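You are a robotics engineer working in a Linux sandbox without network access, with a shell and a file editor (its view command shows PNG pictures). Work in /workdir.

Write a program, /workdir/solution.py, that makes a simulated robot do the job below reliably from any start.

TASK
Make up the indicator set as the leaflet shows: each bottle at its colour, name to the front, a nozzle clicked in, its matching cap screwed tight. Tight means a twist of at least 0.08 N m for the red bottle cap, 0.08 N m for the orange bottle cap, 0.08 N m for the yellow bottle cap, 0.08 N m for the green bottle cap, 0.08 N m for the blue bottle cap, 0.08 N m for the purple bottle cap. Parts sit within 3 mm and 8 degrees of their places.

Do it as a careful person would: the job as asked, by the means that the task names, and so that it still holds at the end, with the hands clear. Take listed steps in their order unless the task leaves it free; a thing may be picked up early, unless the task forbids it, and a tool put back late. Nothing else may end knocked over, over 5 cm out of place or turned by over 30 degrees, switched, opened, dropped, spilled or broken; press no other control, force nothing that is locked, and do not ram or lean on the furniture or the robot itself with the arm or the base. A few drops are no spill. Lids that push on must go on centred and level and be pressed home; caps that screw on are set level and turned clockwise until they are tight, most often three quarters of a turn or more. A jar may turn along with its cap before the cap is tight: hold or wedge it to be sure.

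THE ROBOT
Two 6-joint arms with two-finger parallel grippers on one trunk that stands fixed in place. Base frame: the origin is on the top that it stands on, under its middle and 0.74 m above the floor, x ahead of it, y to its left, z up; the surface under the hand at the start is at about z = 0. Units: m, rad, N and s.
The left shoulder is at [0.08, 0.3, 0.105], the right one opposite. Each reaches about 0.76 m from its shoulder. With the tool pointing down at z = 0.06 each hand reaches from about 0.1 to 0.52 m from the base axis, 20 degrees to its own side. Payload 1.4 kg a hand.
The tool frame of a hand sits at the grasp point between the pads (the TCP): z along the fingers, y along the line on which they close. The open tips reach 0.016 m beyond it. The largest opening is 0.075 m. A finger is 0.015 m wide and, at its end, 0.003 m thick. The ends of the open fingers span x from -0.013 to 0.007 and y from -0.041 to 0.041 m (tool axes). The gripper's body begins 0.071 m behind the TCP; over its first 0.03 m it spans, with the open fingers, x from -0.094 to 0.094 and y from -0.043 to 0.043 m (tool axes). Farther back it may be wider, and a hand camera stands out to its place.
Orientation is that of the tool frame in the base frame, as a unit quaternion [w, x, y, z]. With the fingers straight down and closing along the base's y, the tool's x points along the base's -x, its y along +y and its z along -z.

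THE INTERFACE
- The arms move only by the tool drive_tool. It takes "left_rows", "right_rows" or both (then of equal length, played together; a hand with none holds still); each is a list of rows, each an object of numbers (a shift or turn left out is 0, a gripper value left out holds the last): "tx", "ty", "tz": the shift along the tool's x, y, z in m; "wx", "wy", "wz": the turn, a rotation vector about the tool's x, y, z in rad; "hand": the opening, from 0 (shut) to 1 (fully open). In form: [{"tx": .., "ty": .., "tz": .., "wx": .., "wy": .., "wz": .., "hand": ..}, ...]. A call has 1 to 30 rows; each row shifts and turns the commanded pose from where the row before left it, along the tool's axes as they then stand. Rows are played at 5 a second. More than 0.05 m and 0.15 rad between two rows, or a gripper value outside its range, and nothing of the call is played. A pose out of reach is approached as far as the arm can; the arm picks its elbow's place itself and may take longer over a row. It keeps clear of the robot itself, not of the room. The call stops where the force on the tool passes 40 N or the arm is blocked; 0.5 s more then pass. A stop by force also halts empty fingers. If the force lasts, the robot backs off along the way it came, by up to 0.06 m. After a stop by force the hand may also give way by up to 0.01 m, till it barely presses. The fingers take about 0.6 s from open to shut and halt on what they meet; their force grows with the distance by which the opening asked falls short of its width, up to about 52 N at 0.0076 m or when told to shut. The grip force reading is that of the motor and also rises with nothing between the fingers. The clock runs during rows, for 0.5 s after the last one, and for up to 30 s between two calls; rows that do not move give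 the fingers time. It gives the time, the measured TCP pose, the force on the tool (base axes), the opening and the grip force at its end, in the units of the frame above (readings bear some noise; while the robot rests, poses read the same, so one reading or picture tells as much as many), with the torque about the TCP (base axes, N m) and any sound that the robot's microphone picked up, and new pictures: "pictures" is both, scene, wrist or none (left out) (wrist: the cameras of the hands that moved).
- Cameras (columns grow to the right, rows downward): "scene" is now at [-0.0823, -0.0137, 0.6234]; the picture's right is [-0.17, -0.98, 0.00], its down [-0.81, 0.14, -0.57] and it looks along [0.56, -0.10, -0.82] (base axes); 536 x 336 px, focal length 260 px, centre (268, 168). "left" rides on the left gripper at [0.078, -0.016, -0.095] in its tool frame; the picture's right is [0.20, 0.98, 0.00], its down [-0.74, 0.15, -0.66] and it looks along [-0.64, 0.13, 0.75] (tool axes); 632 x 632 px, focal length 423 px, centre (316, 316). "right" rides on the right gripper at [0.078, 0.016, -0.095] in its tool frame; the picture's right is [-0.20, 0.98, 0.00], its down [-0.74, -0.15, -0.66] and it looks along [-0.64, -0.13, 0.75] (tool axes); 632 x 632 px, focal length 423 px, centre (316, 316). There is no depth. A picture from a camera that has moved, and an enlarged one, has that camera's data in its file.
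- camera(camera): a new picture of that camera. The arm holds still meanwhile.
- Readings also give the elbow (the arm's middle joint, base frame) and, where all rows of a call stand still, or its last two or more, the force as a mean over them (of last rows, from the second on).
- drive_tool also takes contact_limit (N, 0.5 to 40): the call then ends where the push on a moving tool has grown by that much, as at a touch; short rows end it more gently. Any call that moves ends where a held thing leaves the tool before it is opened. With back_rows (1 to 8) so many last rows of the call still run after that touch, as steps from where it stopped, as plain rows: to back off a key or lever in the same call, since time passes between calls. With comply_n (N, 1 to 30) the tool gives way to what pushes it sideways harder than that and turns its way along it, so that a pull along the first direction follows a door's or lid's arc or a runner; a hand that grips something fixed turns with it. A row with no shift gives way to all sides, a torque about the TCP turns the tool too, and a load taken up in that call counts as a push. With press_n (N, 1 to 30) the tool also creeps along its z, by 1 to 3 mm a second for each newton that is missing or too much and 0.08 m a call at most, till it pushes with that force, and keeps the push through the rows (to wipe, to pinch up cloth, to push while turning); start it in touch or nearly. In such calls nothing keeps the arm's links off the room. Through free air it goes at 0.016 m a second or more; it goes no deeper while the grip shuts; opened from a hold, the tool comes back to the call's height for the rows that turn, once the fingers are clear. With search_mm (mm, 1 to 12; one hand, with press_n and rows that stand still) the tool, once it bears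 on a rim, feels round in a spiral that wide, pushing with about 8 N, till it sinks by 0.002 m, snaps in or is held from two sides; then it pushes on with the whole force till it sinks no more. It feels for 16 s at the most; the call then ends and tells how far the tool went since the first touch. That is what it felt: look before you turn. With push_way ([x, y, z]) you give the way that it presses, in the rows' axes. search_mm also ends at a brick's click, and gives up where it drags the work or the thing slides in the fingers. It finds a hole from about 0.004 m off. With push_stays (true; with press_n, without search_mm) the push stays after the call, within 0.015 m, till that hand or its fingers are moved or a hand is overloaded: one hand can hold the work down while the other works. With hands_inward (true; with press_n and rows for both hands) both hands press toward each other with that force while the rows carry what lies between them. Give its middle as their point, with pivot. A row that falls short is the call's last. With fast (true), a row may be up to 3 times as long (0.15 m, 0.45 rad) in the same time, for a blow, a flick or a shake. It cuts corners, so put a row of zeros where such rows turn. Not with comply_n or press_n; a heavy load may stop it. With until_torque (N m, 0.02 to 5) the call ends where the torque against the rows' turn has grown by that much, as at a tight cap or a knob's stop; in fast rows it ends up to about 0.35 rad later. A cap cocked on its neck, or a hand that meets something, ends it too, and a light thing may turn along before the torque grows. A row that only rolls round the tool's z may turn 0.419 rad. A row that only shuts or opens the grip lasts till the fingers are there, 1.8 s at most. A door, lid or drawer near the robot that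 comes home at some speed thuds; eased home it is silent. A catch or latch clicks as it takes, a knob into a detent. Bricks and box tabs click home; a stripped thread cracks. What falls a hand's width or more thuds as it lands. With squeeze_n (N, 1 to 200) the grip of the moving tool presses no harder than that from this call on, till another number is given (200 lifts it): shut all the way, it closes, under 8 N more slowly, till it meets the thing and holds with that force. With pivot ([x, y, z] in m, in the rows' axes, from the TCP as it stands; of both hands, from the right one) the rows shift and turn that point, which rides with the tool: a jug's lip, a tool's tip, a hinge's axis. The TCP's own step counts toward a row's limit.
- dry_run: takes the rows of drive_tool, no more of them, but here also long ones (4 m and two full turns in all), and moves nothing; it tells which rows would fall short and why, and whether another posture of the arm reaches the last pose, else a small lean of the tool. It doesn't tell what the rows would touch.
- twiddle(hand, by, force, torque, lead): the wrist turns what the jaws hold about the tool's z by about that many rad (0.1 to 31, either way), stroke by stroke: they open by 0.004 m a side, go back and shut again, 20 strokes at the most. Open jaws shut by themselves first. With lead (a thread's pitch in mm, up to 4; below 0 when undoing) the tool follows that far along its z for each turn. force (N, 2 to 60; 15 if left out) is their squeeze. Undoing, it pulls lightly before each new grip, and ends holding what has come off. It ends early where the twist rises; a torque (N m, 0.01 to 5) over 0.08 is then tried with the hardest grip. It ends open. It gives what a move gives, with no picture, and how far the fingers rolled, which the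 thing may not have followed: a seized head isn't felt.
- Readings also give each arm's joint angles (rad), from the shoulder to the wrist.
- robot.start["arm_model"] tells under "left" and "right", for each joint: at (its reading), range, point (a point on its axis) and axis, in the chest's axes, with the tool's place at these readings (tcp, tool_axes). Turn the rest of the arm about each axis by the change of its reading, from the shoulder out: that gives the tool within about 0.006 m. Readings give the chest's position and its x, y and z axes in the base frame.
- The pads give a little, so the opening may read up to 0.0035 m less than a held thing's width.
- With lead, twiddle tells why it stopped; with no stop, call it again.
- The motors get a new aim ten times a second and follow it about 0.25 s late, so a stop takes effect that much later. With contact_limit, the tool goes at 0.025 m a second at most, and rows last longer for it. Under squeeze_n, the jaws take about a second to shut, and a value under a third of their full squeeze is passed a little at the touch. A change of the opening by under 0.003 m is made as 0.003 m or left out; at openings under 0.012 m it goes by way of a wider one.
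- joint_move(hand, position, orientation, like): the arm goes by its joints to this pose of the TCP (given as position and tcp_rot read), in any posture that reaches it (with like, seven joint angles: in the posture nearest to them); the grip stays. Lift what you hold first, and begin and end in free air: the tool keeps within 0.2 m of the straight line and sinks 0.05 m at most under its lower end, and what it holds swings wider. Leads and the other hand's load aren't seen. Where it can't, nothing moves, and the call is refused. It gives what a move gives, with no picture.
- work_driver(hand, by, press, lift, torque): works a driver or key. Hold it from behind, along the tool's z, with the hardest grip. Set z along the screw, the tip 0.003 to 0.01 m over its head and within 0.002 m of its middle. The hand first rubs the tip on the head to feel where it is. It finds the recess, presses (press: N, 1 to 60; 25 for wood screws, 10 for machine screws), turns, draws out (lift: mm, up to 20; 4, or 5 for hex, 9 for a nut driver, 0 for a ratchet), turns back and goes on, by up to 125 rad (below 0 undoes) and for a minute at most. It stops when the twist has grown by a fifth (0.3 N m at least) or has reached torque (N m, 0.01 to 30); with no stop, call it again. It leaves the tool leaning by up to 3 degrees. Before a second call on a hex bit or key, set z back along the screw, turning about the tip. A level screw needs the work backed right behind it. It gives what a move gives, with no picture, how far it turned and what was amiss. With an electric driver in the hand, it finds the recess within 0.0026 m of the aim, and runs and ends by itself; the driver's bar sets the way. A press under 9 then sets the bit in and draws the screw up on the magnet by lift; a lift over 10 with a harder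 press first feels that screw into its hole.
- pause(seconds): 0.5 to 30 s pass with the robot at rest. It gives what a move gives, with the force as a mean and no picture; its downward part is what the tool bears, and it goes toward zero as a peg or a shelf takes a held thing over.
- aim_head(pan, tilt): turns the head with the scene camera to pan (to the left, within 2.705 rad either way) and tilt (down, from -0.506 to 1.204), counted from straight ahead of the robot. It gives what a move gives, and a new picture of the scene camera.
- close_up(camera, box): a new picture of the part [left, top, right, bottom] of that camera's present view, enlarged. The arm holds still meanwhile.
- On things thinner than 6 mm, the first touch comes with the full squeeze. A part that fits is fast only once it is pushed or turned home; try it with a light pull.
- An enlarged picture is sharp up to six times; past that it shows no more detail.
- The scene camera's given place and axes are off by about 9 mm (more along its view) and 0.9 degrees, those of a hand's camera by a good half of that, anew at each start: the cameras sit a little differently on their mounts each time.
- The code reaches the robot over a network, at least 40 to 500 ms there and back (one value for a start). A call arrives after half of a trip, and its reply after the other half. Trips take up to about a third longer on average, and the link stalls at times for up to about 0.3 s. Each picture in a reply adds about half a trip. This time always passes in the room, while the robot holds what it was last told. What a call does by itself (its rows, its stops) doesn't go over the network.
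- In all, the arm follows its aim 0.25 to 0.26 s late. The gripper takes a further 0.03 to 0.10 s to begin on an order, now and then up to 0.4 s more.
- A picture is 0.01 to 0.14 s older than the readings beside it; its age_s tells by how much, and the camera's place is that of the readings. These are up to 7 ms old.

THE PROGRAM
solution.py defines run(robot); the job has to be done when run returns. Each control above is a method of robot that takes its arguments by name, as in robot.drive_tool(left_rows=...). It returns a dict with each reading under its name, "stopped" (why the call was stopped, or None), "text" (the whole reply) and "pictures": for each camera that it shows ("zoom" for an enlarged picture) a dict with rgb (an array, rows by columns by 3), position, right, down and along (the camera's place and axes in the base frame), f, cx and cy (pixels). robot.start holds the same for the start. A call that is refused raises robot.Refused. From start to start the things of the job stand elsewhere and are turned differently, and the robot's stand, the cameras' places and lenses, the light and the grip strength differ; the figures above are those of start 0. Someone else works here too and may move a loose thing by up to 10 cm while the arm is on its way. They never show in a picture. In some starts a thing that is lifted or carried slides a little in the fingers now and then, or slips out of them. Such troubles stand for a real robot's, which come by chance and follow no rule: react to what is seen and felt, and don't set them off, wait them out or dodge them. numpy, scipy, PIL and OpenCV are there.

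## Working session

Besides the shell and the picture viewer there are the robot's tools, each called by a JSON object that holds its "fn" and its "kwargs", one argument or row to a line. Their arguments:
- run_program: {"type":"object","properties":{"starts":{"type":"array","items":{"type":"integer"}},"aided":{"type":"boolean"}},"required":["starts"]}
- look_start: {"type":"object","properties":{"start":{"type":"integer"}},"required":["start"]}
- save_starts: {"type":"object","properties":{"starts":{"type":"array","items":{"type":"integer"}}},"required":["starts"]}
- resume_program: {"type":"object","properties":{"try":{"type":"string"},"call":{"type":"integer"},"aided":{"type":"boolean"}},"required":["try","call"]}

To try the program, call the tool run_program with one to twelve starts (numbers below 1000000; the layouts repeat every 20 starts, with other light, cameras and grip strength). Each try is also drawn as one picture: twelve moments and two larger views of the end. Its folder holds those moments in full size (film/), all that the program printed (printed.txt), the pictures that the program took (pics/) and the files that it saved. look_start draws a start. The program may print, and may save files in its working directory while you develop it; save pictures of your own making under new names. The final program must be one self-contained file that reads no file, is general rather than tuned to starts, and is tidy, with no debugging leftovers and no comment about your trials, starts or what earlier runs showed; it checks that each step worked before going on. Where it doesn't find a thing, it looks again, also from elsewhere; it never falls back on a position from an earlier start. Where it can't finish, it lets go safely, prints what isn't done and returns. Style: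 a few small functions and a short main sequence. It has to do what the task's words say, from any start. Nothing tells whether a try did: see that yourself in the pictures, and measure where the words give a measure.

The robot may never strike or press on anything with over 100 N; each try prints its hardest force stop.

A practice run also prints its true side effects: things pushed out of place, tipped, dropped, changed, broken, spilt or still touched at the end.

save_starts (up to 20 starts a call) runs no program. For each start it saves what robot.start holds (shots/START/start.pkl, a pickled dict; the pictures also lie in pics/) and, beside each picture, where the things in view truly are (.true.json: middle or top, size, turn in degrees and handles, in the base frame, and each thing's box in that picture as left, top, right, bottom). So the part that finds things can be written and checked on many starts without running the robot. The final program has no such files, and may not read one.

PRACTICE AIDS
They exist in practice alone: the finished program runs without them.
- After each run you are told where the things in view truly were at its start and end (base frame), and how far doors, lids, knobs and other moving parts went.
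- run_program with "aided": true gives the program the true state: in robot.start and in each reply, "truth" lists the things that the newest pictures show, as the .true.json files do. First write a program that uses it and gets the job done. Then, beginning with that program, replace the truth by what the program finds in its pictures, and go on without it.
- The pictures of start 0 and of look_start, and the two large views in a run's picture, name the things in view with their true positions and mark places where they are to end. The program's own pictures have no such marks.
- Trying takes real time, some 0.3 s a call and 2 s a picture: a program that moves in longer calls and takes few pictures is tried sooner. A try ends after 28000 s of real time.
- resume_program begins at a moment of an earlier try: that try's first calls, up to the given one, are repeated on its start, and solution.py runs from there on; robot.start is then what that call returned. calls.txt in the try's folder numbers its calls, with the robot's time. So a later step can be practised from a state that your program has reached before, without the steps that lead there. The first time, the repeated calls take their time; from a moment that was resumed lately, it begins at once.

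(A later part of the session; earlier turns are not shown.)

```bash
cd /workdir && cat src/c_vision.py src/d_room.py
```

```text
# ---------------------------------------------------------------- fitting outlines to pictures

def picture_pose(picture):
    T = shift(*picture["position"])
    T[:3, :3] = Rotation.from_matrix(np.array([picture[k] for k in ("right", "down", "along")]).T).as_matrix()
    return T


class View:
    """A picture with the pose of its camera, and a mask of what is open to view in it."""

    def __init__(self, picture, pose):
        self.rgb = np.asarray(picture["rgb"], np.float32)
        self.pose, self.f = pose, picture["f"]
        self.centre = np.array([picture["cx"], picture["cy"]]) - 0.5
        self.open = np.ones(self.rgb.shape[:2], np.float32)
        self.features = {}

    def project(self, points):
        p = (points - at(self.pose)) @ self.pose[:3, :3]
        return p[..., :2] / np.maximum(p[..., 2:], 1e-3) * self.f + self.centre

    def on_level(self, uv, z):
        """Where the rays through the pixels uv meet the height z."""
        ray = np.append((uv - self.centre) / self.f, np.ones(np.shape(uv)[:-1] + (1,)), -1) @ self.pose[:3, :3].T
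        return at(self.pose) + ray * (z - self.pose[2, 3]) / np.minimum(ray[..., 2:], -1e-3)

    def pixels_per_m(self, T):
        return self.f / max((at(T) - at(self.pose)) @ self.pose[:3, 2], 0.02)

    def without(self, bodies, margin=2):
        """This view with convex bodies, each given by its corners, masked out."""
        view = copy.copy(self)
        view.open = self.open.copy()
        for corners in bodies:
            ahead = corners[(corners - at(self.pose)) @ self.pose[:3, 2] > 0.02]
            if len(ahead):
                hull = cv2.convexHull(self.project(ahead).astype(np.int32))
                cv2.fillConvexPoly(view.open, hull, 0)
                cv2.polylines(view.open, [hull], True, 0, 2 * margin)
        return view

    def feature(self, name):
        """An image that is higher by about 1 on a piece with this feature than beside it."""
        if name not in self.features:
            self.features[name] = self.make_feature(name).astype(np.float32)
        return self.features[name]

    def make_feature(self, name):
        smooth = cv2.GaussianBlur(self.rgb, (0, 0), 0.8)
        if name == "hsv":
            return cv2.cvtColor(smooth, cv2.COLOR_RGB2HSV)
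        if name == "dark":
            return -np.log(smooth.mean(2) + 8) / 0.4
        hue, saturation, value = np.moveaxis(self.feature("hsv"), -1, 0)
        if name == "light":
            return np.log(np.maximum(smooth.min(2), 40)) / 0.2
        if name == "paper":
            return cv2.morphologyEx(self.feature("light"), cv2.MORPH_CLOSE, np.ones((9, 9)))
        middle, spread = HUES[name.split()[0]]
        match = np.exp(-(((hue - middle + 180) % 360 - 180) / spread) ** 4) * ramp(value * saturation, 8, 18)
        if name == "orange sleeve":  # of the glass's hue, but more vivid
            return match * np.minimum(value * saturation / 40, 3)
        return match * (ramp(saturation, 0.15, 0.35) if name == "amber" else ramp(saturation, 0.25, 0.45))


def sample(image, uv):
    """Bilinear samples of an image at pixels uv (..., 2); zero outside it."""
    flat = np.clip(uv, -99, 9999).reshape(-1, 2).astype(np.float32)
    maps = np.pad(flat, ((0, -len(flat) % 256 + 256), (0, 0))).reshape(-1, 256, 2)
    values = cv2.remap(image, maps, None, cv2.INTER_LINEAR)
    return values.reshape((-1,) + image.shape[2:])[:len(flat)].reshape(uv.shape[:-1] + image.shape[2:])


@dataclass
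class Outline:
    points: np.ndarray  # in the thing's frame
    normals: np.ndarray  # outward, in the picture
    features: np.ndarray
    weights: np.ndarray


def outline(pieces, T, view, count=40):
    """Points along the visible outlines of a thing's pieces at the pose T."""
    eye = at(inv(T) @ view.pose)
    hulls = []
    for piece in pieces:
        if piece.normal is None or unit(eye - piece.corners.mean(0)) @ piece.normal > 0.1:
            uv = view.project(apply(T, piece.corners))
            order = cv2.convexHull(uv.astype(np.float32), returnPoints=False)[:, 0]
            order = np.append(order, order[0])
            step = np.diff(uv[order], axis=0)
            hulls.append((piece, order, uv[order], step, unit(step[:, ::-1] * [1, -1])))
    parts = [(np.zeros((0, 3)), np.zeros((0, 2)), np.zeros(0, object), np.zeros(0))]
    for piece, order, uv, step, normals in hulls:
        length = np.append(0, np.cumsum(np.linalg.norm(step, axis=1)))
        n = int(count * np.clip(np.ptp(piece.corners, axis=0).max() / 0.035, 0.6, 4))
        place = np.interp((np.arange(n) + 0.5) / n * length[-1], length, np.arange(len(length)))
        i = np.minimum(place.astype(int), len(step) - 1)
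        points = piece.corners[order[i]] + np.diff(piece.corners[order], axis=0)[i] * (place - i)[:, None]
        normal, keep = normals[i], np.ones(n, bool)
        features, weights = np.full(n, piece.feature, object), np.full(n, piece.weight)
        beyond = view.project(apply(T, points)) + normal
        for other, _, other_uv, _, other_normals in hulls:
            if other is piece or other.normal is not None:
                continue
            inside = ((beyond[:, None] - other_uv[:-1]) * other_normals).sum(2).max(1) < 0
            mine, its = piece.corners[:, 2].mean(), other.corners[:, 2].mean()
            if other.feature == piece.feature or (its - mine) * (eye[2] - (its + mine) / 2) > 0:
                keep &= ~inside
            elif other.weight > piece.weight:  # the piece behind shows this edge better
                features[inside], weights[inside], normal[inside] = other.feature, other.weight, -normals[i][inside]
        parts.append((points[keep], normal[keep], features[keep], weights[keep]))
    return Outline(*map(np.concatenate, zip(*parts)))


def feature_values(view, line, uv):
    """Each outline point's own feature at the pixels uv (points, ..., 2)."""
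    values = np.zeros(uv.shape[:-1], np.float32)
    for name in set(line.features):
        values[line.features == name] = sample(view.feature(name), uv[line.features == name])
    return values


def support(view, line, T, shifts, band):
    """How well the picture shows the outline at T moved by each of the shifts: up to 1."""
    uv = view.project(apply(T, line.points)[:, None] + shifts)
    inner, outer = uv - band * line.normals[:, None], uv + band * line.normals[:, None]
    weight = line.weights[:, None] * (sample(view.open, inner) * sample(view.open, outer) > 0.99)
    contrast = np.clip(feature_values(view, line, inner) - feature_values(view, line, outer), -0.3, 1)
    return (contrast * weight).sum(0) / np.maximum(weight.sum(0), 0.6 * line.weights.sum() + 1e-6)


def find_edges(view, line, T, reach):
    """The edge within reach pixels of each outline point: its pixel, and whether it is found or hidden."""
    uv = view.project(apply(T, line.points))
    steps = np.arange(-reach - 3, reach + 3.1, 0.5)
    track = uv[:, None] + line.normals[:, None] * steps[:, None]
    along = line.normals[:, None, ::-1] * [1, -1]
    colours = sum(sample(view.rgb, track + k * along) for k in (-1, 0, 1)) / 3
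    slope = np.linalg.norm(np.gradient(cv2.GaussianBlur(colours, (5, 1), 0), axis=1), axis=2)
    values, shown = feature_values(view, line, track), sample(view.open, track) > 0.99
    contrast = np.clip(np.roll(values, 4, 1) - np.roll(values, -4, 1), 0, 1)
    contrast *= np.roll(shown, 4, 1) & np.roll(shown, -4, 1) & (abs(steps) <= reach)
    peak = (slope >= np.roll(slope, 1, 1)) & (slope >= np.roll(slope, -1, 1))
    best = (np.sqrt(slope) * peak * contrast / (1 + (steps / reach) ** 2)).argmax(1).clip(1, len(steps) - 2)
    rows = np.arange(len(uv))
    a, b, c = (slope[rows, best + k] for k in (-1, 0, 1))
    offset = steps[best] + 0.5 * np.clip((c - a) / (2 * (2 * b - a - c) + 1e-6), -1, 1)
    hidden = ~shown[:, abs(steps) <= 2].all(1)
    return uv + line.normals * offset[:, None], (contrast[rows, best] > 0.25) & ~hidden, hidden


@dataclass
class Fit:
    pose: np.ndarray
    score: float  # the share of the visible outline that lies on an edge
    shown: float  # the share of the outline that is visible
    information: np.ndarray = None


def fit(pieces, T, views, freedom, reach=4 * MM, tracer=outline):
    """Refine the pose T on the views' edges. The columns of freedom are its likely twists."""
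    x = np.zeros(freedom.shape[1])
    for narrowing in (1, 0.7, 0.45, 0.3, 0.15, 0.1):
        pose, found = T @ twist(freedom @ x), []
        for view in views:
            line = tracer(pieces, pose, view)
            pixels = float(np.clip(np.ceil(reach * narrowing * view.pixels_per_m(pose)), 2, 40))
            if len(line.points):
                found.append((view, line, *find_edges(view, line, pose, pixels), pixels))
        if not found:
            return Fit(T, 0, 0)
        weights = np.concatenate([line.weights * ok for _, line, _, ok, _, _ in found])
        scale = np.concatenate([np.full(len(ok), max(pixels / 4, 0.6)) for _, _, _, ok, _, pixels in found])

        def misses(x):
            moved = T @ twist(freedom @ x)
            return np.concatenate([((view.project(apply(moved, line.points)) - edges) * line.normals).sum(1)
                                   for view, line, edges, *_ in found])

        for _ in range(3):
            miss = misses(x)
            J = np.array([misses(x + 1e-3 * e) - miss for e in np.eye(len(x))]).T / 1e-3
            w = weights / (1 + (miss / scale) ** 2) ** 2 / (3 * scale) ** 2
            information = J.T @ (J * w[:, None])
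            x = x - np.linalg.solve(information + np.eye(len(x)), J.T @ (miss * w) + x)
    everything = np.concatenate([line.weights for _, line, *_ in found])
    visible = everything[~np.concatenate([hidden for *_, hidden, _ in found])].sum()
    score = weights[abs(misses(x)) < 1.5].sum() / max(visible, 1)
    return Fit(T @ twist(freedom @ x), score, visible / everything.sum(), information)


def spread(shifts, turns):
    """A freedom with these deviations along (mm) and about (degrees) a thing's own axes."""
    return np.diag(np.r_[np.broadcast_to(shifts, 3) * MM, np.broadcast_to(turns, 3) * DEG])


def spread_in(frame, T, shifts, turns):
    """A freedom for the pose T with deviations along and about the axes of another frame, about its origin."""
    F = inv(T) @ frame
    R = F[:3, :3]
    return np.block([[R, np.cross(at(F), R.T).T], [np.zeros((3, 3)), R]]) @ spread(shifts, turns)


def search(pieces, poses, view, radius, step):
    """The best supported of the poses, each slid over the table within the radius, and its support."""
    grid = np.arange(-radius, radius + 1e-6, step)
    shifts = np.array([(x, y, 0) for x in grid for y in grid])
    best = (-1, poses[0])
    for T in poses:
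        line = outline(pieces, T, view, 20)
        if len(line.points):
            scores = support(view, line, T, shifts, max(1.5, 0.8 * step * view.pixels_per_m(T)))
            if scores.max() > best[0]:
                best = (scores.max(), shift(*shifts[scores.argmax()]) @ T)
    return best[::-1]


def finger_outline(opening, T, view):
    """The long edges that the fingers show to their own hand's camera."""
    points, normals = [], []
    for s, (i, n) in itertools.product((1, -1), [(0, 24), (1, 8), (3, 3), (4, 14), (5, 14)]):
        ends = (FINGER_EDGE[i:i + 2] + Y * opening / 2) * [1, s, 1]
        points.append(np.linspace(*ends, n + 4)[2:-2])
        a, b = view.project(apply(T, ends))
        normals.append(np.tile(unit(b - a)[::-1] * [s, -s], (n, 1)))
    points = np.vstack(points)
    return Outline(points, np.vstack(normals), np.full(len(points), "dark"), np.ones(len(points)))


def nominal_mount(side):
    """The pose of a hand's camera in its tool frame, as built."""
    s = SIDE[side]
    right, along = unit(np.array([0.2027 * s, 0.9792, 0])), unit(np.array([-0.643, 0.1331 * s, 0.7542]))
    T = shift(0.078, -0.016 * s, -0.0955)
    T[:3, :3] = np.array([right, np.cross(along, right), along]).T
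    return T


def fit_mount(side, pictures, opening):
    """Where a hand's camera really sits, from the fingers in its pictures."""
    views = [View(picture, nominal_mount(side)) for picture in pictures]
    line, middle = finger_outline(opening, np.eye(4), views[0]), np.zeros(3)
    for step in (3 * MM, 1.5 * MM, 0.7 * MM):
        shifts = middle + np.array(list(itertools.product(range(-7, 8), repeat=3))) * step
        middle = shifts[sum(support(v, line, np.eye(4), shifts, step * 3000) for v in views).argmax()]
    T = shift(*middle)
    found = fit(opening, T, views, spread_in(nominal_mount(side), T, 5, 0.4), 3 * MM, finger_outline)
    return Fit(inv(found.pose) @ nominal_mount(side), found.score, found.shown)



# ---------------------------------------------------------------- the room that things and arms take

# Upright prisms as x range, y range, z range and corner radius in mm. The tops that the fingers work on
# lie a little low. The rack is screwed to the middle of its bench, so it also carries the bench's bounds.
PRISMS = {"bottle": [(-16, 16, -16, 16, 0, 58, 5), (-9, 9, -9, 9, 0, 70, 9)],
          "nozzle": [(-8, 8, -8, 8, 0, 16, 8), (-4, 4, -4, 4, 0, 31, 4)],
          "cap": [(-13, 13, -13, 13, 0, 40, 13)],
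          "block": [(-20, 20, -135, 135, 0, 11, 0)],
          "leaflet": [(-12, 150, -220, 220, -100, 305, 0)],
          "rack": [(-48, 26, -190, 190, 0, 21, 0), (-999, 999, 585, 999, 0, 999, 0),
                   (-999, 999, -999, -640, 0, 999, 0), (450, 999, -999, 999, 0, 999, 0)],
          "pole": [(-55, 55, -55, 55, 0, 700, 55)],
          "arm foot": [(-50, 50, -50, 50, 0, 140, 50)],
          "parked arm": [(-60, 340, -80, 80, 125, 500, 50)]}
PART_BALLS = {"bottle": [(0, 0, 17, 19), (0, 0, 42, 20), (0, 0, 67, 11)],
              "nozzle": [(0, 0, 5, 5), (0, 0, 12, 8), (0, 0, 26, 4)],
              "cap": [(0, 0, 12, 13), (0, 0, 30, 10)]}
FINGER_BALLS = np.array([(x, r, z, r) for z, r, low, n in [(14.7, 1.3, -5, 2), (5, 2, -13, 3), (-6, 3, -20, 3),
                                                           (-18, 4.5, -27, 4), (-32, 7.5, -34, 4), (-52, 12, -43, 3)]
                         for x in np.linspace(low, 6 - z / 20 - r, n)]) * MM
BODY_BALLS = np.array([(x, y, -86, 19) for x in (-80, -50, -20, 5) for y in (-33, 0, 33)]
                      + [(40, 0, -118, 25), (-44, 0, -130, 42), (-44, 0, -170, 42)]) * MM


def balls_at(T, balls):
    """Balls (n, 4) as centre and radius, moved to the poses T."""
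    centres = apply(T, balls[:, :3])
    return np.concatenate([centres, np.broadcast_to(balls[:, 3:], centres.shape[:-1] + (1,))], -1)


def hand_balls(side, opening):
    fingers = FINGER_BALLS + [0, opening / 2, 0, 0]
    camera = [0.083, -0.016 * SIDE[side], -0.103, 0.033]
    return np.vstack([fingers, fingers * [1, -1, 1, 1], BODY_BALLS, camera])


def link_balls(shoulder, elbow, wrist):
    upper = [(0, 0, 0.185, 0.045), (0, 0, UPPER_ARM, 0.06)]
    fore = [(0, 0, z, 0.042) for z in (0.08, 0.14, 0.2)]
    return np.concatenate([balls_at(shoulder, np.array(upper)), balls_at(elbow, np.array(fore)),
                           balls_at(wrist, np.array([(0, 0, 0, 0.045), (0, 0, 0.04, 0.042)]))], -2)


def clearance(balls, obstacles, enough=0.05, table=True):
    """The least gap between each set of balls (..., n, 4) and the obstacles, given as kind and pose."""
    flat = balls.reshape(-1, 4)
    gaps = np.minimum(flat[:, 2] - flat[:, 3] + (3 * MM if table else enough), enough)
    low, high = (np.ascontiguousarray((flat[:, :3] + s * (flat[:, 3:] + enough)).T) for s in (-1, 1))
    for kind, pose in obstacles:
        for prism in PRISMS[kind]:
            ends = apply(pose, box(prism[0:2], prism[2:4], prism[4:6]))
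            near = np.flatnonzero(((low < ends.max(0)[:, None]) & (high > ends.min(0)[:, None])).all(0))
            bounds, corner = np.reshape(prism[:6], (3, 2)) * MM, prism[6] * MM
            out = abs(apply(inv(pose), flat[near, :3]) - bounds.mean(1)) - np.ptp(bounds, axis=1) / 2
            aside = np.linalg.norm(np.maximum(out[:, :2] + corner, 0), axis=1) - corner
            gap = np.hypot(np.maximum(aside, 0), np.maximum(out[:, 2], 0)) - flat[near, 3]
            gaps[near] = np.minimum(gaps[near], gap)
    return gaps.reshape(balls.shape[:-1]).min(-1)
```

```bash
cd /workdir && cat src/e_arm.py src/f_bench.py
```

```text
# ---------------------------------------------------------------- the arms

class Failure(Exception):
    """A step has not worked out."""


class NoWay(Failure):
    """A move is not possible; nothing has moved."""


OPEN = 0.075
PARKED = np.array([0, -0.1, 1.6, 1.45, 0, 0])
CRUISE = BOTTLE_TOP + 0.012
YAW_PLAY = 0.14 * DEG
# What the readings miss: each joint's zero, the foot's place, the joints' give per m of lever, the wrist's play.
USUAL_ERRORS = np.r_[np.zeros(9), [0.03] * 4, [0.15 * DEG] * 2]
ERROR_SPREAD = np.r_[[2.5 * DEG] * 6, 0.015, 0.015, 0.005, [0.02] * 4, [0.1 * DEG] * 2]


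def sag(side, q, errors):
    """How far the arm's weight turns each joint beyond its reading."""
    *links, hand, _ = arm_frames(side, q)
    middle = at(hand @ shift(0.001, 0, 0.06))
    axes = [F[..., :3, 1] for F in links] + [(hand @ turn(2, -q[..., 5]))[..., :3, 0]]
    levers = np.stack([(np.cross(Z, middle - at(F)) * a).sum(-1) for F, a in zip(links + [hand], axes)], -1)
    angles = np.zeros(q.shape)
    angles[..., 1:5] = errors[9:13] * levers
    angles[..., 3:5] += errors[13:] * np.tanh(levers[..., 2:] / 0.003)
    return angles


def true_frames(side, q, errors):
    q = q + errors[:6]
    return [shift(*errors[6:9]) @ F for F in arm_frames(side, q + sag(side, q, errors))]


def grown(balls):
    """The corners of cubes round the balls (n, 4)."""
    return balls[:, None, :3] + balls[:, None, 3:] * box([-1, 1], [-1, 1], [-1, 1]) / MM


class Arm:
    """One arm: where its tool truly is, what it holds, and its moves."""

    def __init__(self, bench, side):
        self.bench, self.side = bench, side
        self.errors, self.sightings, self.correction = USUAL_ERRORS, [], np.eye(4)
        self.mount = nominal_mount(side)
        self.q, self.play = np.zeros(6), 0.0
        self.load, self.hold = None, None  # the part in the fingers, and its pose in the tool frame
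        self.random = np.random.default_rng(0)

    def take_readings(self, reply):
        self.reading = shift(*reply[self.side + "_position"])
        self.reading[:3, :3] = Rotation.from_quat(np.roll(reply[self.side + "_tcp_rot"], -1)).as_matrix()
        before, self.q = self.q, inverse(self.side, self.reading)
        self.play = np.clip(self.play + self.q[0] - before[0], -YAW_PLAY, YAW_PLAY)
        self.opening = reply[self.side + "_gripper_width"]
        if self.load:
            self.load.pose = self.tool @ self.hold

    @property
    def joints(self):
        return self.q - self.play * np.eye(6)[0]

    @property
    def tool(self):
        return self.correction @ true_frames(self.side, self.joints, self.errors)[-1]

    @property
    def doubt(self):
        """How far the tool may be from where it is taken to be."""
        return max(0.045 * 0.6 ** len(self.sightings), 0.003)

    def joints_for(self, T):
        q = inverse(self.side, shift(*-self.errors[6:9]) @ T)
        return q - self.errors[:6] - sag(self.side, q, self.errors)

    def calibrate(self, tool, covariance):
        """Refit the arm's errors, now that the tool is seen to be at this pose."""
        noise = covariance + spread(0.4, 0.2) ** 2
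        self.sightings.append((self.joints, tool, np.linalg.cholesky(inv(noise)).T))
        qs, tools, weights = map(np.array, zip(*self.sightings))

        def misses(x):
            model = true_frames(self.side, qs, USUAL_ERRORS + ERROR_SPREAD * x)[-1]
            return np.r_[(weights @ untwist(inv(tools) @ model)[..., None]).ravel(), x]

        x = least_squares(misses, (self.errors - USUAL_ERRORS) / ERROR_SPREAD, loss="soft_l1", f_scale=2).x
        self.errors, self.correction = USUAL_ERRORS + ERROR_SPREAD * x, np.eye(4)
        self.correction = tool @ inv(self.tool)
        if self.load:
            self.load.pose = tool @ self.hold

    def balls(self, q, opening, laden=False):
        *links, _, tool = true_frames(self.side, q, self.errors)
        balls = [balls_at(tool, hand_balls(self.side, opening)), link_balls(*links)]
        if laden and self.load:
            balls.append(balls_at(tool @ self.hold, np.array(PART_BALLS[self.load.kind]) * MM))
        return np.concatenate(balls, -2)

    def bodies(self):
        """What this arm hides from the other cameras."""
        hand = box([-98, 105], [-55, 55], [-150, -60]), box([-60, 12], [-55, 55], [-60, 18])
        links = grown(self.balls(self.q, OPEN)[-7:])
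        foot = apply(arm_base(self.side), box([-50, 50], [-50, 50], [0, 140]))
        return [apply(self.tool, part) for part in hand] + [np.vstack([foot, links[0]]), *links]

    def drive(self, poses, opening=None, **options):
        """Play the rows that take the tool, as it is read, through the poses."""
        poses = np.concatenate([[self.reading], poses])
        steps = untwist(inv(poses[:-1]) @ poses[1:]).round(6).tolist()
        rows = [dict(zip(("tx", "ty", "tz", "wx", "wy", "wz"), step)) for step in steps]
        if opening is not None:
            rows[0]["hand"] = min(opening / OPEN, 1)
        return self.bench.call("drive_tool", **{self.side + "_rows": rows}, **options)

    def rest(self, rows=1, **options):
        return self.drive([self.reading] * rows, **options)

    def swing(self, goal, opening=None):
        """Move the joints evenly to the goal."""
        rows = np.inf
        while rows > 30:
            path = forward(self.side, np.linspace(self.q, goal, 21))
            steps = np.linalg.norm(untwist(inv(path[:-1]) @ path[1:]).reshape(-1, 2, 3), axis=2)
            rows = int(20 * (steps / [0.04, 0.14]).max()) + 1
            reply = self.drive(forward(self.side, np.linspace(self.q, goal, rows + 1)[1:31]), opening)
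            if reply["stopped"]:
                raise Failure(f"the {self.side} arm was stopped on its way: {reply['stopped']}")

    def reading_for(self, T):
        q = self.q + self.joints_for(T) - self.joints_for(self.tool)
        if joint_room(q) < -0.02:
            raise NoWay(f"the {self.side} arm cannot reach that far")
        return forward(self.side, q)

    def slide(self, T, speed=0.1, **options):
        """Move the tool straight to the true pose T."""
        d = untwist(inv(self.reading) @ self.reading_for(T))
        rows = min(int(max(np.linalg.norm(d[:3]) / (0.2 * speed), np.linalg.norm(d[3:]) / 0.1)) + 1, 30)
        return self.drive([self.reading @ twist(d * (k + 1) / rows) for k in range(rows)], **options)

    def settle(self, T, tolerance):
        """Bring the tool to T against the joints' friction."""
        for _ in range(7):
            miss = untwist(inv(self.tool) @ T)
            if np.linalg.norm(miss[:3]) < tolerance and np.linalg.norm(miss[3:]) < 1.2 * DEG:
                return
            self.slide(T)

    def is_clear(self, route, opening, obstacles, margin):
        """Whether a route of postures keeps its distance, and stays above bottle height away from its ends."""
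        path = np.vstack([np.linspace(a, b, int(abs(b - a).max() / 0.04) + 2) for a, b in zip(route, route[1:])])
        balls = self.balls(path, opening, laden=True)
        lowest, place = (balls[..., 2] - balls[..., 3]).min(1), balls[:, 0, :2]
        floor = np.min([lowest[i] - 0.008 + 0.7 * np.linalg.norm(place - place[i], axis=1) for i in (0, -1)], 0)
        if (lowest < np.minimum(floor, CRUISE)).any():
            return False
        gaps = clearance(balls, obstacles)
        return gaps.min() > min(margin, gaps[0] - MM, gaps[-1] - MM)

    def routes(self, goal, count=500):
        """Routes to the goal by way of higher postures, the shortest first."""
        ends = np.array([self.q, goal])
        high = np.where([1, 0, 0, 0, 0, 1], ends, PARKED + [0, 0, -0.25, 0, 0, 0])
        high = high + (high[::-1] - high) * self.random.uniform(0, 1, (count, 2, 6)) ** 3
        vias = ends + (high - ends) * self.random.uniform(0, 1, (count, 2, 1)) ** 1.5
        vias = np.clip(vias + self.random.normal(0, 0.05, vias.shape), JOINT_LOW + 0.05, JOINT_HIGH - 0.05)
        routes = [ends] + [np.insert(ends, 1, via if k % 3 == 2 else via[k % 3], 0) for k, via in enumerate(vias)]
        return sorted(routes, key=lambda r: np.linalg.norm(np.diff(r, axis=0), axis=1).sum() + 0.3 * len(r))

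    def travel(self, goal, opening=None):
        """Go to the posture goal through free air, once the other arm is parked."""
        for other in self.bench.arms:
            if other is not self and goal is not PARKED:
                other.park()
        obstacles, width = self.bench.obstacles(self), max(self.opening, opening or 0)
        for route in self.routes(goal):
            if self.is_clear(route, width, obstacles, 0.01 + self.doubt):
                self.correction = np.eye(4)
                for posture in route[1:]:
                    self.swing(posture, opening)
                return
        raise NoWay(f"there is no clear way for the {self.side} arm")

    def park(self):
        if abs(self.q - PARKED).max() > 0.1:
            self.travel(PARKED)

    def effort(self, tools, opening, obstacles, margin):
        """How awkward each of the tool poses is; infinite out of reach or within the margin of anything."""
        cost = np.full(tools.shape[:-2], np.inf)
        slant = np.pi - lean(tools)
        possible = slant < 80 * DEG
        q = self.joints_for(tools[possible])
        room, gaps = joint_room(q), np.zeros(len(q))
        gaps[room > 0.04] = clearance(self.balls(q[room > 0.04], opening), obstacles, margin + 0.012)
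        terms = slant[possible] + 3 * np.maximum(0.2 - room, 0) + 0.1 * abs(q[:, 5]) + 0.4 * q[:, 1] \
            + 60 * (margin + 0.012 - gaps)
        cost[possible] = np.where(gaps > margin, terms, np.inf)
        return cost

    def look(self):
        """A view from this hand's camera; where it shows the rack, the arm is calibrated on it."""
        picture = self.rest(pictures="wrist")["pictures"][self.side]
        hidden = [apply(self.tool, piece.corners) for piece in finger_pieces(self.opening)]
        hidden += [body for arm in self.bench.arms if arm is not self for body in arm.bodies()]
        view = View(picture, self.tool @ self.mount).without(hidden, 4)
        self.bench.sight_rack(self, view)
        view.pose = self.tool @ self.mount
        return view

    def viewpoints(self, point, distances=(0.22, 0.26, 0.3)):
        """Tool poses from which the camera sees the point past the fingers, with their costs."""
        bearing, slant, distance = np.reshape(np.meshgrid(np.arange(24) * 15 * DEG, np.arange(-1, 4) * 10 * DEG,
                                                          distances), (3, -1))
        aimed = at(self.mount) + distance[:, None] * [-np.sin(28 * DEG), 0, np.cos(28 * DEG)]
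        tools = shift(*point) @ turn(2, bearing) @ turn(1, -slant) @ DOWN @ shift(*-aimed.T)
        cost = self.effort(tools, OPEN, self.bench.obstacles(self), 0.012 + self.doubt)
        return tools, np.where(at(tools)[:, 2] > CRUISE + 0.025 + self.doubt, cost, np.inf)


# ---------------------------------------------------------------- the bench and the things on it

@dataclass(eq=False)
class Thing:
    kind: str
    colour: str = None
    pose: np.ndarray = None  # None while its place is not known
    last_seen: np.ndarray = None
    sharpness: float = 0.0  # pixels per m in the picture that gave the pose
    placed: bool = False  # at its place in the set
    given_up: bool = False
    faces: np.ndarray = field(default_factory=lambda: np.zeros(4))  # the evidence for a bottle's name on each

    def __str__(self):
        return " ".join(filter(None, (self.colour, self.kind)))

    def lose(self):
        if self.pose is not None:
            self.last_seen, self.pose, self.placed = at(self.pose) * [1, 1, 0], None, False

    def pieces(self, sunk=False):
        return shape(self.kind, self.colour)[sunk and self.kind in ("bottle", "nozzle"):]

    def bodies(self):
        return [apply(self.pose, piece.corners) for piece in self.pieces()]

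    def middle(self, pose=None):
        return at((self.pose if pose is None else pose) @ shift(z=HEIGHT.get(self.kind, 0) / 2))


def standing(T):
    return lean(T) < 45 * DEG


def is_sunk(T):
    """Whether a part at T stands in a hole."""
    return bool(standing(T) and T[2, 3] > 2 * MM)


def lying(kind, x, y, bearing):
    """The pose of a part on its side, with its middle over (x, y)."""
    return shift(x, y, WIDTH[kind] / 2) @ turn(2, bearing) @ turn(1, np.pi / 2) @ shift(z=-HEIGHT[kind] / 2)


def attitudes(kind, x, y):
    """The poses in which a thing may rest round a point of the table."""
    bearings = np.arange(0, 360, {"block": 4, "bottle": 15}.get(kind, 20)) * DEG
    upright = shift(x, y) @ turn(2, bearings[:{"block": 45, "bottle": 6}.get(kind, 1)])
    return list(upright) + (list(lying(kind, x, y, bearings)) if kind in WIDTH else [])


def blobs(view, thing):
    """The points of the table over which the view shows a patch of the thing's colour."""
    if thing.kind == "nozzle":
        size = int(0.03 * view.f / view.pose[2, 3]) | 1
        mask = cv2.morphologyEx(view.feature("light"), cv2.MORPH_TOPHAT, np.ones((size, size))) > 1
    else:
        mask = view.feature(max(thing.pieces(), key=lambda piece: piece.weight).feature) > 0.5
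    mask = cv2.morphologyEx((mask * view.open).astype(np.uint8), cv2.MORPH_OPEN, np.ones((3, 3)))
    _, _, stats, centres = cv2.connectedComponentsWithStats(mask)
    points = view.on_level(centres[1:], min(HEIGHT.get(thing.kind, 0.03) / 2, 0.035))
    areas = stats[1:, 4] * (np.linalg.norm(points - at(view.pose), axis=1) / view.f) ** 2
    least = {"block": 2000, "nozzle": 60}.get(thing.kind, 150) * MM ** 2
    return [points[i] for i in np.argsort(-areas) if areas[i] > least]


def read_faces(view, T):
    """For each face of a bottle at T: above 0 where the view shows the name on it, below where it shows none."""
    label = box([-16], np.linspace(-9, 9, 7), np.linspace(28, 43, 6))
    evidence = np.zeros(4)
    for k, F in enumerate(T @ turn(2, np.arange(4) * np.pi / 2)):
        points = apply(F, label)
        facing = unit(at(view.pose) - points.mean(0)) @ -F[:3, 0]
        uv = view.project(points)
        shown = sample(view.open, uv) > 0.99
        if facing > 0.2 and shown.mean() > 0.5 and facing * view.pixels_per_m(F) > 350:
            pale = sample(view.feature("hsv"), uv[shown])[:, 1] < 0.33
            evidence[k] = np.clip((pale.mean() - 0.35) / 0.3, -1, 1) * shown.mean()
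    return evidence


class Bench:
    """The robot, and what is known of the things before it."""

    def __init__(self, robot):
        self.robot = robot
        self.arms = [Arm(self, side) for side in SIDE]
        for arm in self.arms:
            arm.take_readings(robot.start)
        self.rack, self.leaflet, self.block = Thing("rack"), Thing("leaflet"), Thing("block")
        self.bottles = [Thing("bottle", colour) for colour in COLOURS]
        self.caps = [Thing("cap", colour) for colour in COLOURS]
        self.nozzles = [Thing("nozzle") for _ in COLOURS]
        self.parts = self.bottles + self.caps + self.nozzles
        self.head_correction = np.eye(4)

    def call(self, control, **arguments):
        try:
            reply = getattr(self.robot, control)(**arguments)
        except self.robot.Refused as refusal:
            raise Failure(f"the robot refused a call: {refusal}") from refusal
        if "left_position" in reply:
            for arm in self.arms:
                arm.take_readings(reply)
        return reply

    def loose(self):
        held = [arm.load for arm in self.arms]
        return [thing for thing in [self.block] + self.parts if not thing.placed and thing not in held]

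    def obstacles(self, arm, besides=None):
        things = [self.rack, self.leaflet, self.block] + self.parts
        held = [other.load for other in self.arms]
        return [(t.kind, t.pose) for t in things if t.pose is not None and t is not besides and t not in held] \
            + [("pole", np.eye(4))] + [("arm foot", arm_base(side)) for side in SIDE] \
            + [("parked arm", arm_base(other.side)) for other in self.arms if arm not in (other, None)]

    def socket(self, i):
        return self.rack.pose @ shift(0, (2.5 - i) * SOCKET_PITCH, SOCKET_FLOOR)

    def holes(self):
        if self.block.pose is None:
            return []
        return list(self.block.pose @ shift(0, (2.5 - np.arange(6)) * HOLE_PITCH, BLOCK_TOP - STEM))

    def on_bench(self, point):
        x, y, _ = at(inv(self.rack.pose) @ shift(*point))
        return -0.4 < x < 0.45 and abs(y) < 0.6

    def head_view(self, picture):
        view = View(picture, picture_pose(picture) @ self.head_correction)
        return view.without([body for arm in self.arms for body in arm.bodies()])

    def view_of(self, thing, T, view):
        """The view without the parts that are nearer than this thing at T."""
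        far = np.inf if thing.kind not in WIDTH else np.linalg.norm(thing.middle(T) - at(view.pose))
        return view.without([body for part in self.parts if part is not thing and part.pose is not None
                             and np.linalg.norm(part.middle() - at(view.pose)) < far for body in part.bodies()])

    def sight_rack(self, arm, view):
        """Calibrate an arm on the rack, if its camera's view shows enough of it."""
        pieces, T, doubt, tool = self.rack.pieces(), self.rack.pose, arm.doubt, arm.tool
        view = self.view_of(self.rack, T, view)
        tags = view.project(apply(T, np.array([piece.corners.mean(0) for piece in pieces[:6]])))
        if sample(view.open, tags).sum() < 1.5 or view.pixels_per_m(T) < 900:
            return
        shifts, turns = doubt / MM / 2, doubt / MM / 8
        if doubt > 0.004:
            poses = [T @ turn(2, a * turns * DEG) @ shift(z=z * doubt) for a in np.linspace(-1.5, 1.5, 7)
                     for z in (-0.4, 0, 0.4)]
            T, _ = search(pieces[:6], poses, view, doubt * 1.3, 0.004)
            T = fit(pieces[:6], T, [view], spread_in(tool, T, 8, 4), 8 * MM).pose
            shifts, turns = 8, 4
        found = fit(pieces, T, [view], spread_in(tool, T, shifts, turns), 3 * MM)
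        if found.score > 0.55 and found.shown > 0.12:
            S = spread(shifts, turns)
            arm.calibrate(self.rack.pose @ inv(found.pose) @ tool, S @ inv(found.information + np.eye(6)) @ S)

    def trace(self, thing, view, poses, radius):
        """Fit a thing that rests in one of the poses, within the radius."""
        view, pieces = self.view_of(thing, poses[0], view), thing.pieces(is_sunk(poses[0]))
        step = np.clip(radius / 5, 1.5 * MM, 3 * MM if thing.kind == "nozzle" else 5 * MM)
        fits = []
        for group in ([T for T in poses if standing(T)], [T for T in poses if not standing(T)]):
            if group:
                T, _ = search(pieces, group, view, radius, step)
                freedom = spread_in(shift(*thing.middle(T)), T, [5, 5, 0], [0, 0, 12])
                fits.append(fit(pieces, T, [view], freedom, 1.5 * step))
        return max(fits, key=lambda found: found.score)

    def note(self, thing, view, found):
        """Take over a fitted pose, unless a much sharper picture has given nearly the same."""
        sharpness = view.pixels_per_m(found.pose) * found.shown
        moved = np.inf if thing.pose is None else apart(thing.pose, found.pose)
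        if moved > 0.02:
            thing.faces = np.zeros(4)
        if moved > 0.008 or sharpness > 0.7 * thing.sharpness:
            thing.pose, thing.sharpness = found.pose, sharpness
        if thing.kind == "bottle":
            faces = 0.7 * thing.faces + read_faces(self.view_of(thing, found.pose, view), found.pose)
            k = faces.argmax()
            thing.pose, thing.faces = thing.pose @ turn(2, k * np.pi / 2), np.roll(faces, -k)

    def confirm(self, thing, view):
        """Whether the view shows the thing at its place. One that plainly is not there is lost."""
        if thing.pose is None or view.pixels_per_m(thing.pose) < 700 \
                or not sample(view.open, view.project(thing.middle()[None])):
            return False
        found = self.trace(thing, view, [thing.pose], 0.012)
        if found.score > 0.55 and found.shown > 0.4:
            self.note(thing, view, found)
            return True
        if found.score < 0.35 and found.shown > 0.75:
            thing.lose()
        return False

    def detect(self, thing, view):
        """Look for a thing wherever the view shows nothing that is known."""
        known = [t for t in [self.rack, self.leaflet, self.block] + self.parts if t is not thing and t.pose is not None]
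        spots = blobs(view.without([body for t in known for body in t.bodies()], 5), thing)
        radius = {"block": 0.05, "bottle": 0.024}.get(thing.kind, 0.012)
        places = [(attitudes(thing.kind, *spot[:2]), radius) for spot in spots if self.on_bench(spot)][:4]
        if thing.kind == "nozzle":
            places[:0] = [([T], 0.004) for T in self.holes() if all(apart(T, t.pose) > 0.012 for t in known)]
        for poses, radius in places:
            if view.pixels_per_m(poses[0]) > 700:
                found = self.trace(thing, view, poses, radius)
                if found.score > 0.65 and found.shown > 0.6:
                    thing.lose()
                    self.note(thing, view, found)
                    return True
        return False

    def observe(self, view):
        """Bring the loose things' places up to date. Gives those that the view shows."""
        loose = self.loose()
        seen = [thing for thing in loose if self.confirm(thing, view)]
        for thing in loose:
            if thing not in seen and (thing.pose is None or thing.kind != "nozzle"):
                if self.detect(thing, view):
                    seen.append(thing)
                elif thing.kind == "nozzle":
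                    break
        return seen
```

```bash
cd /workdir && cat src/g_look.py src/h_carry.py src/i_steps.py src/z_main.py
```

```text
# ---------------------------------------------------------------- looking round

def look_from(arm, tools, costs):
    """Look from the cheapest of the tool poses that the arm can get to."""
    for i in np.argsort(costs)[:4]:
        if np.isfinite(costs[i]):
            try:
                arm.travel(arm.joints_for(tools[i]), OPEN)
            except NoWay:
                continue
            return arm.look()
    raise NoWay(f"the {arm.side} arm finds no place to look from")


def look_at(bench, point, liking=lambda eyes: 0):
    """Look at a point with the better placed hand; liking rates the ways from the point to the camera."""
    offers = []
    for arm in bench.arms:
        tools, costs = arm.viewpoints(point)
        eyes = at(tools @ arm.mount) - point
        way = np.linalg.norm(arm.joints_for(tools) - arm.q, axis=1)
        costs = costs + 3 * np.linalg.norm(eyes, axis=1) + 0.2 * np.nan_to_num(way) - liking(unit(eyes))
        offers.append((arm, tools, costs + arm.random.uniform(0, 0.1, len(costs))))
    return look_from(*min(offers, key=lambda offer: offer[2].min()))


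def zoom_on(bench, corners):
    """An enlarged view of the scene camera that takes in the corners; None if they are out of its picture."""
    picture = bench.robot.start["pictures"]["scene"]
    size = np.array(picture["rgb"].shape[1::-1])
    uv = View(picture, picture_pose(picture) @ bench.head_correction).project(corners)
    low, high = np.clip(uv.min(0), 0, size).astype(int), np.clip(uv.max(0), 0, size).astype(int)
    if (high - low).min() > 20:
        reply = bench.call("close_up", camera="scene", box=[*low.tolist(), *high.tolist()])
        return bench.head_view(reply["pictures"]["zoom"])


def views_of_bench(bench, wanted):
    """Views over the whole bench: first from the head, then from the hands, nearest to the wanted thing first."""
    for arm in bench.arms:
        arm.park()
    for y in (0, 0.3, -0.3):
        for x in (0.13, -0.08):
            view = zoom_on(bench, apply(bench.rack.pose @ shift(x, y), box([-130, 130], [-175, 175], [0, 60])))
            if view:
                yield view
    spots = [at(bench.rack.pose @ shift(x, y)) for y in np.arange(-0.45, 0.46, 0.15) for x in (-0.08, 0.05, 0.2)]
    for _ in range(2):
        left = list(spots)
        while left:
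            spot = left.pop(np.argmin([np.linalg.norm(spot - wanted()) for spot in left]))
            try:
                yield look_at(bench, spot, lambda eyes: bench.arms[0].random.uniform(0, 0.6, len(eyes)))
            except NoWay:
                continue


def survey(bench):
    """Look round until the place of every loose thing is known, or there is nowhere left to look."""
    def missing():
        return [thing for thing in bench.loose() if thing.pose is None and not thing.given_up]

    def likely_place():
        thing = missing()[0]
        side = {"bottle": 0.35, "cap": -0.4}.get(thing.kind, 0)
        return at(bench.rack.pose @ shift(0.05, side)) if thing.last_seen is None else thing.last_seen

    if missing():
        for view in views_of_bench(bench, likely_place):
            bench.observe(view)
            if not missing():
                return
        for thing in missing():
            thing.given_up = True


def find_fixtures(bench):
    """Find the rack and the leaflet with the scene camera, and correct that camera's pose on the rack."""
    picture, pieces = bench.robot.start["pictures"]["scene"], bench.rack.pieces()
    for _ in range(3):
        view = View(picture, picture_pose(picture))
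        T, _ = search(pieces[:6], [shift(0.25, -0.05) @ turn(2, a * DEG) for a in range(-8, 9, 4)], view, 0.22, 0.007)
        T = fit(pieces[:6], T, [view], spread([10, 10, 0], [0, 0, 3]), 10 * MM).pose
        found = fit(pieces, T, [view], spread_in(view.pose, T, 6, 0.6), 4 * MM)
        if found.score > 0.6:
            break
        picture = bench.call("camera", camera="scene")["pictures"]["scene"]
    else:
        raise Failure("the rack is not to be seen")
    bench.rack.pose = T
    bench.head_correction = inv(view.pose) @ T @ inv(found.pose) @ view.pose
    view, pieces = bench.head_view(picture), bench.leaflet.pieces()
    poses = [T @ shift(0.2, y) @ turn(2, a * DEG) @ LEAFLET_LEAN for a in range(-20, 21, 4) for y in (-0.1, 0.1)]
    L, _ = search(pieces, poses, view, 0.13, 0.008)
    bench.leaflet.pose = fit(pieces, L, [view], spread_in(shift(*at(L)), L, [10, 10, 2], [0, 0.3, 3]), 10 * MM).pose


def calibrate(bench, arm):
    """Learn where the hand's camera sits and what the arm's readings miss, from views of the rack."""
    near = at(bench.socket(1 if arm.side == "left" else 4))
    for roll, slant, along in [(0, 10, 0), (50, 0, 0), (95, 15, 0), (10, 30, 0.1), (-50, 0, 0), (-95, 15, 0.03),
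                               (-20, 0, 0.05), (30, 20, 0), (0, 0, 0)]:
        tools, costs = arm.viewpoints(near - [0.02, along * SIDE[arm.side], -0.02])
        off = abs(arm.joints_for(tools)[:, 5] - roll * DEG) + abs(np.pi - lean(tools) - slant * DEG)
        look_from(arm, tools, 0.3 * costs + np.nan_to_num(off))
        if len(arm.sightings) >= 7:
            break
    if len(arm.sightings) < 4:
        raise Failure(f"the {arm.side} hand's camera does not see the rack well enough")


def get_ready(bench):
    find_fixtures(bench)
    for arm in bench.arms:
        raised = arm.q + [0, -0.1, 0, 0.1, 0, 0]
        arm.swing(np.minimum(raised, JOINT_HIGH - 0.05))
        arm.swing(PARKED)
        pictures = [bench.robot.start["pictures"][arm.side], arm.rest(pictures="wrist")["pictures"][arm.side]]
        found = fit_mount(arm.side, pictures, arm.opening)
        if found.score < 0.6:
            raise Failure(f"the {arm.side} hand's camera does not see its fingers")
        arm.mount = found.pose
    for arm in bench.arms[::-1]:
        calibrate(bench, arm)
    survey(bench)


# ---------------------------------------------------------------- picking and carrying

# The point of the pads (tool frame) that meets a part, the part's height there, and the lift that frees it.
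PAD = {"bottle": (-0.004, 0, 0.006), "nozzle": (0, 0, 0.013), "cap": (0, 0, 0.009)}
GRIP_HEIGHT = {"bottle": 0.043, "nozzle": 0.0128, "cap": 0.013}
LIFT = {"bottle": 0.06, "nozzle": 0.04, "cap": 0.05}
SQUEEZE = {"bottle": 25, "nozzle": 35, "cap": 25}
SPARE = 0.016  # how much wider than a part the fingers open
SLANTS = np.array([-110, -90, -75, -60, -50, -40, -30, -20, -10, 0, 10, 20, 30, 40, 50, 60, 75, 90, 110]) * DEG


def grips(kind, slants=SLANTS):
    """Tool poses in a part's frame, slanted about the line on which the fingers close."""
    slanted = shift(z=GRIP_HEIGHT[kind]) @ turn(1, slants) @ DOWN @ shift(*-np.array(PAD[kind]))
    return (turn(2, np.arange(4 if kind == "bottle" else 1) * np.pi / 2)[:, None] @ slanted).reshape(-1, 4, 4)


def raised(kind, T):
    return shift(z=LIFT[kind]) @ T


def best_tools(arm, part, poses, choices):
    """For each pose of a part and each grip, the least effort and its tool pose; round parts may be spun."""
    count = 1 if part.kind == "bottle" else 24 if standing(poses[0]) else 2
    tools = poses[:, None, None] @ turn(2, np.arange(count) * 2 * np.pi / count) @ choices[:, None]
    opening, obstacles = WIDTH[part.kind] + SPARE, arm.bench.obstacles(arm, part)
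    costs = arm.effort(tools, opening, obstacles, 0.0025)
    fine = np.isfinite(costs)
    costs[fine] += 0.5 * arm.effort(raised(part.kind, tools[fine]), opening, obstacles, 0.008)
    if poses[0, 2, 3] > 2 * MM:  # over the rack, a camera in front of it sees the most
        costs += 0.2 * (1 + tools[..., :3, 0] @ arm.bench.rack.pose[:3, 0])
    best = costs.argmin(-1)[..., None]
    return np.take_along_axis(costs, best, -1)[..., 0], np.take_along_axis(tools, best[..., None, None], 2)[:, :, 0]


def free_spots(bench, part, goal, count=16):
    """Poses on clear stretches of the table where a part can be put down, standing or lying as it is."""
    points = np.array([(x, y, 0.03, 0) for x in np.arange(0.1, 0.47, 0.03) for y in np.arange(-0.45, 0.46, 0.03)])
    gaps = clearance(points[:, None] + [0, 0, 0, 0.001], bench.obstacles(None, part), 0.09, table=False)
    detour = sum(np.linalg.norm(points[:, :2] - at(T)[:2], axis=1) for T in (part.pose, goal))
    cost, spots = np.where(gaps > 0.045, detour - 3 * gaps, np.inf), []
    while len(spots) < count and np.isfinite(cost.min()):
        spots.append(points[cost.argmin(), :2])
        cost[np.linalg.norm(points[:, :2] - spots[-1], axis=1) < 0.055] = np.inf
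    bearings = np.arange(0, 360, 30) * DEG
    if not standing(part.pose):
        return np.concatenate([lying(part.kind, x, y, bearings) for x, y in spots])
    return np.concatenate([shift(x, y) @ turn(2, bearings[:12 if part.kind == "bottle" else 1]) for x, y in spots])


@dataclass
class Plan:
    cost: float
    arm: Arm
    tool: np.ndarray  # where to grip
    spot: np.ndarray = None  # where to put the part down for another grip, if it cannot go straight to its goal


def plan_carry(bench, part, goal, detours=True):
    """The easiest way to get a part to its goal."""
    choices = grips(part.kind)
    starts = [best_tools(arm, part, part.pose[None], choices) for arm in bench.arms]
    ends = [best_tools(arm, part, goal[None], choices)[0] for arm in bench.arms]
    plans = [Plan((costs + end).min(), arm, tools[0, (costs + end).argmin()])
             for arm, (costs, tools), end in zip(bench.arms, starts, ends)]
    if detours and min(plan.cost for plan in plans) > 6:
        spots = free_spots(bench, part, goal)
        stops = [best_tools(arm, part, spots, choices)[0] for arm in bench.arms]
        onward = np.min([(stop + end).min(1) for stop, end in zip(stops, ends)], 0)
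        for arm, (costs, tools), stop in zip(bench.arms, starts, stops):
            total = costs + stop + onward[:, None]
            i, k = np.unravel_index(total.argmin(), total.shape)
            plans.append(Plan(total.min() + 1, arm, tools[0, k], spots[i]))
    return min(plans, key=lambda plan: plan.cost)


def holds(arm, kind):
    return -0.005 < arm.opening - WIDTH[kind] < 0.003


def close_in(arm, part, tool):
    """Go down from above until the open fingers are round the part, and shut them."""
    arm.settle(raised(part.kind, tool), 0.003)
    arm.slide(shift(z=MM) @ tool, 0.08)
    arm.settle(tool, 0.001)
    arm.rest(opening=0, squeeze_n=SQUEEZE[part.kind])
    if not holds(arm, part.kind):
        release(arm, part.kind)
        raise Failure(f"the grip on the {part} has missed")


def pick(bench, arm, part, tool):
    """Look at a part from above, grip it and lift it."""
    grip, opening = inv(part.pose) @ tool, WIDTH[part.kind] + SPARE
    arm.travel(arm.joints_for(raised(part.kind, tool)), opening)
    if part not in bench.observe(arm.look()):
        part.lose()
        raise Failure(f"the {part} is not where it was")
    change, tool = untwist(inv(tool) @ part.pose @ grip), part.pose @ grip
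    if np.linalg.norm(change[:3]) > 0.015 or np.linalg.norm(change[3:]) > 20 * DEG \
            or np.isinf(arm.effort(tool[None], opening, bench.obstacles(arm, part), MM)[0]):
        raise Failure(f"the {part} lies otherwise than it seemed")
    close_in(arm, part, tool)
    arm.load, arm.hold = part, inv(grip)
    arm.slide(raised(part.kind, tool), 0.06)
    check_grip(arm)


def check_grip(arm):
    if not holds(arm, arm.load.kind):
        part, arm.load = arm.load, None
        part.lose()
        raise Failure(f"the {part} has slipped out of the fingers")


def measure_hold(arm, view):
    """Find how the part sits in the fingers; it may have slid or swung."""
    part, tool = arm.load, arm.tool
    pads = tool @ shift(*PAD[part.kind])
    best = Fit(None, -1, 0)
    for slides, swings in [([0], [0]), (np.arange(0, 13, 3), np.arange(-24, 25, 6))]:
        poses = [shift(z=-slide * MM) @ pads @ turn(1, swing * DEG) @ inv(pads) @ part.pose
                 for slide in slides for swing in swings]
        T, _ = search(part.pieces(), poses, view, 0, 0.002)
        found = fit(part.pieces(), T, [view], spread_in(pads, T, [1.5, 0.5, 1.5], [1, 4, 1]), 3 * MM)
        best = max(best, found, key=lambda found: found.score)
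        if best.score > 0.75:
            break
    if best.score > 0.45:
        part.pose, arm.hold = best.pose, inv(tool) @ best.pose


def bring(arm, goal):
    """Carry the part to above its goal. Gives the view from there, and the goal, spun to suit the arm."""
    part = arm.load
    costs, tools = best_tools(arm, part, goal[None], inv(arm.hold)[None])
    if np.isinf(costs[0, 0]):
        raise NoWay(f"the {part} cannot be taken to its place as it is held")
    goal = tools[0, 0] @ arm.hold
    arm.travel(arm.joints_for(raised(part.kind, tools[0, 0])))
    view = arm.look()
    check_grip(arm)
    measure_hold(arm, view)
    return view, goal


def line_up(arm, goal, height, tolerance):
    """Hold the part this high over its goal."""
    T = shift(z=height) @ goal @ inv(arm.hold)
    arm.settle(shift(z=arm.tool[2, 3] - T[2, 3]) @ T, 0.003)
    arm.slide(shift(z=MM) @ T, 0.08)
    arm.settle(T, tolerance)


def release(arm, kind):
    """Open the fingers and draw them straight up."""
    arm.load = None
    arm.rest(opening=WIDTH[kind] + SPARE)
    arm.slide(raised(kind, arm.tool), 0.08)


def put_down(bench, arm, spot):
    part = arm.load
    view, spot = bring(arm, spot)
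    bench.observe(view)
    line_up(arm, spot, 0.005, 0.002)
    arm.slide(shift(z=-1.5 * MM) @ spot @ inv(arm.hold), 0.02)
    release(arm, part.kind)
    part.pose, part.sharpness = shift(*(at(part.pose) - at(spot)) * [1, 1, 0]) @ spot, 0


def read_name(bench, bottle):
    """Look round a bottle until it is known which face bears its name."""
    for _ in range(5):
        if bottle.pose is None or bottle.faces[0] > 0.3 or (bottle.faces[1:] < -0.3).all():
            return
        normals = -(bottle.pose @ turn(2, np.flatnonzero(bottle.faces > -0.3) * np.pi / 2))[:, :3, 0]
        bench.observe(look_at(bench, bottle.middle(), lambda eyes: 3 * ramp(eyes @ normals.T, 0.2, 0.45).sum(1)))


def fetch(bench, part, goal):
    """Get a part into a hand that can take it to its goal, by way of the table if need be. Gives that arm."""
    for _ in range(4):
        survey(bench)
        if part.kind == "bottle":
            read_name(bench, part)
        if part.pose is None:
            raise Failure(f"the {part} is not to be found")
        plan = plan_carry(bench, part, goal)
        if np.isinf(plan.cost):
            raise NoWay(f"the {part} cannot be gripped where it is")
        pick(bench, plan.arm, part, plan.tool)
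        if plan.spot is None:
            return plan.arm
        put_down(bench, plan.arm, plan.spot)
    raise Failure(f"the {part} cannot be got to its place")


# ---------------------------------------------------------------- the leaflet's steps

def rack_bottle(bench, i):
    bottle, goal = bench.bottles[i], bench.socket(i)
    arm = fetch(bench, bottle, goal)
    bring(arm, goal)
    line_up(arm, goal, RACK_TOP - SOCKET_FLOOR + 0.003, 0.0007)
    arm.slide(shift(z=-0.004) @ goal @ inv(arm.hold), 0.025, contact_limit=10)
    release(arm, "bottle")
    bottle.pose, bottle.placed = goal, True
    view = arm.look()
    bench.trace(bottle, view, [goal], 0.004)


def run(robot):
    bench = Bench(robot)
    get_ready(bench)
    for i in range(6):
        rack_bottle(bench, i)
```

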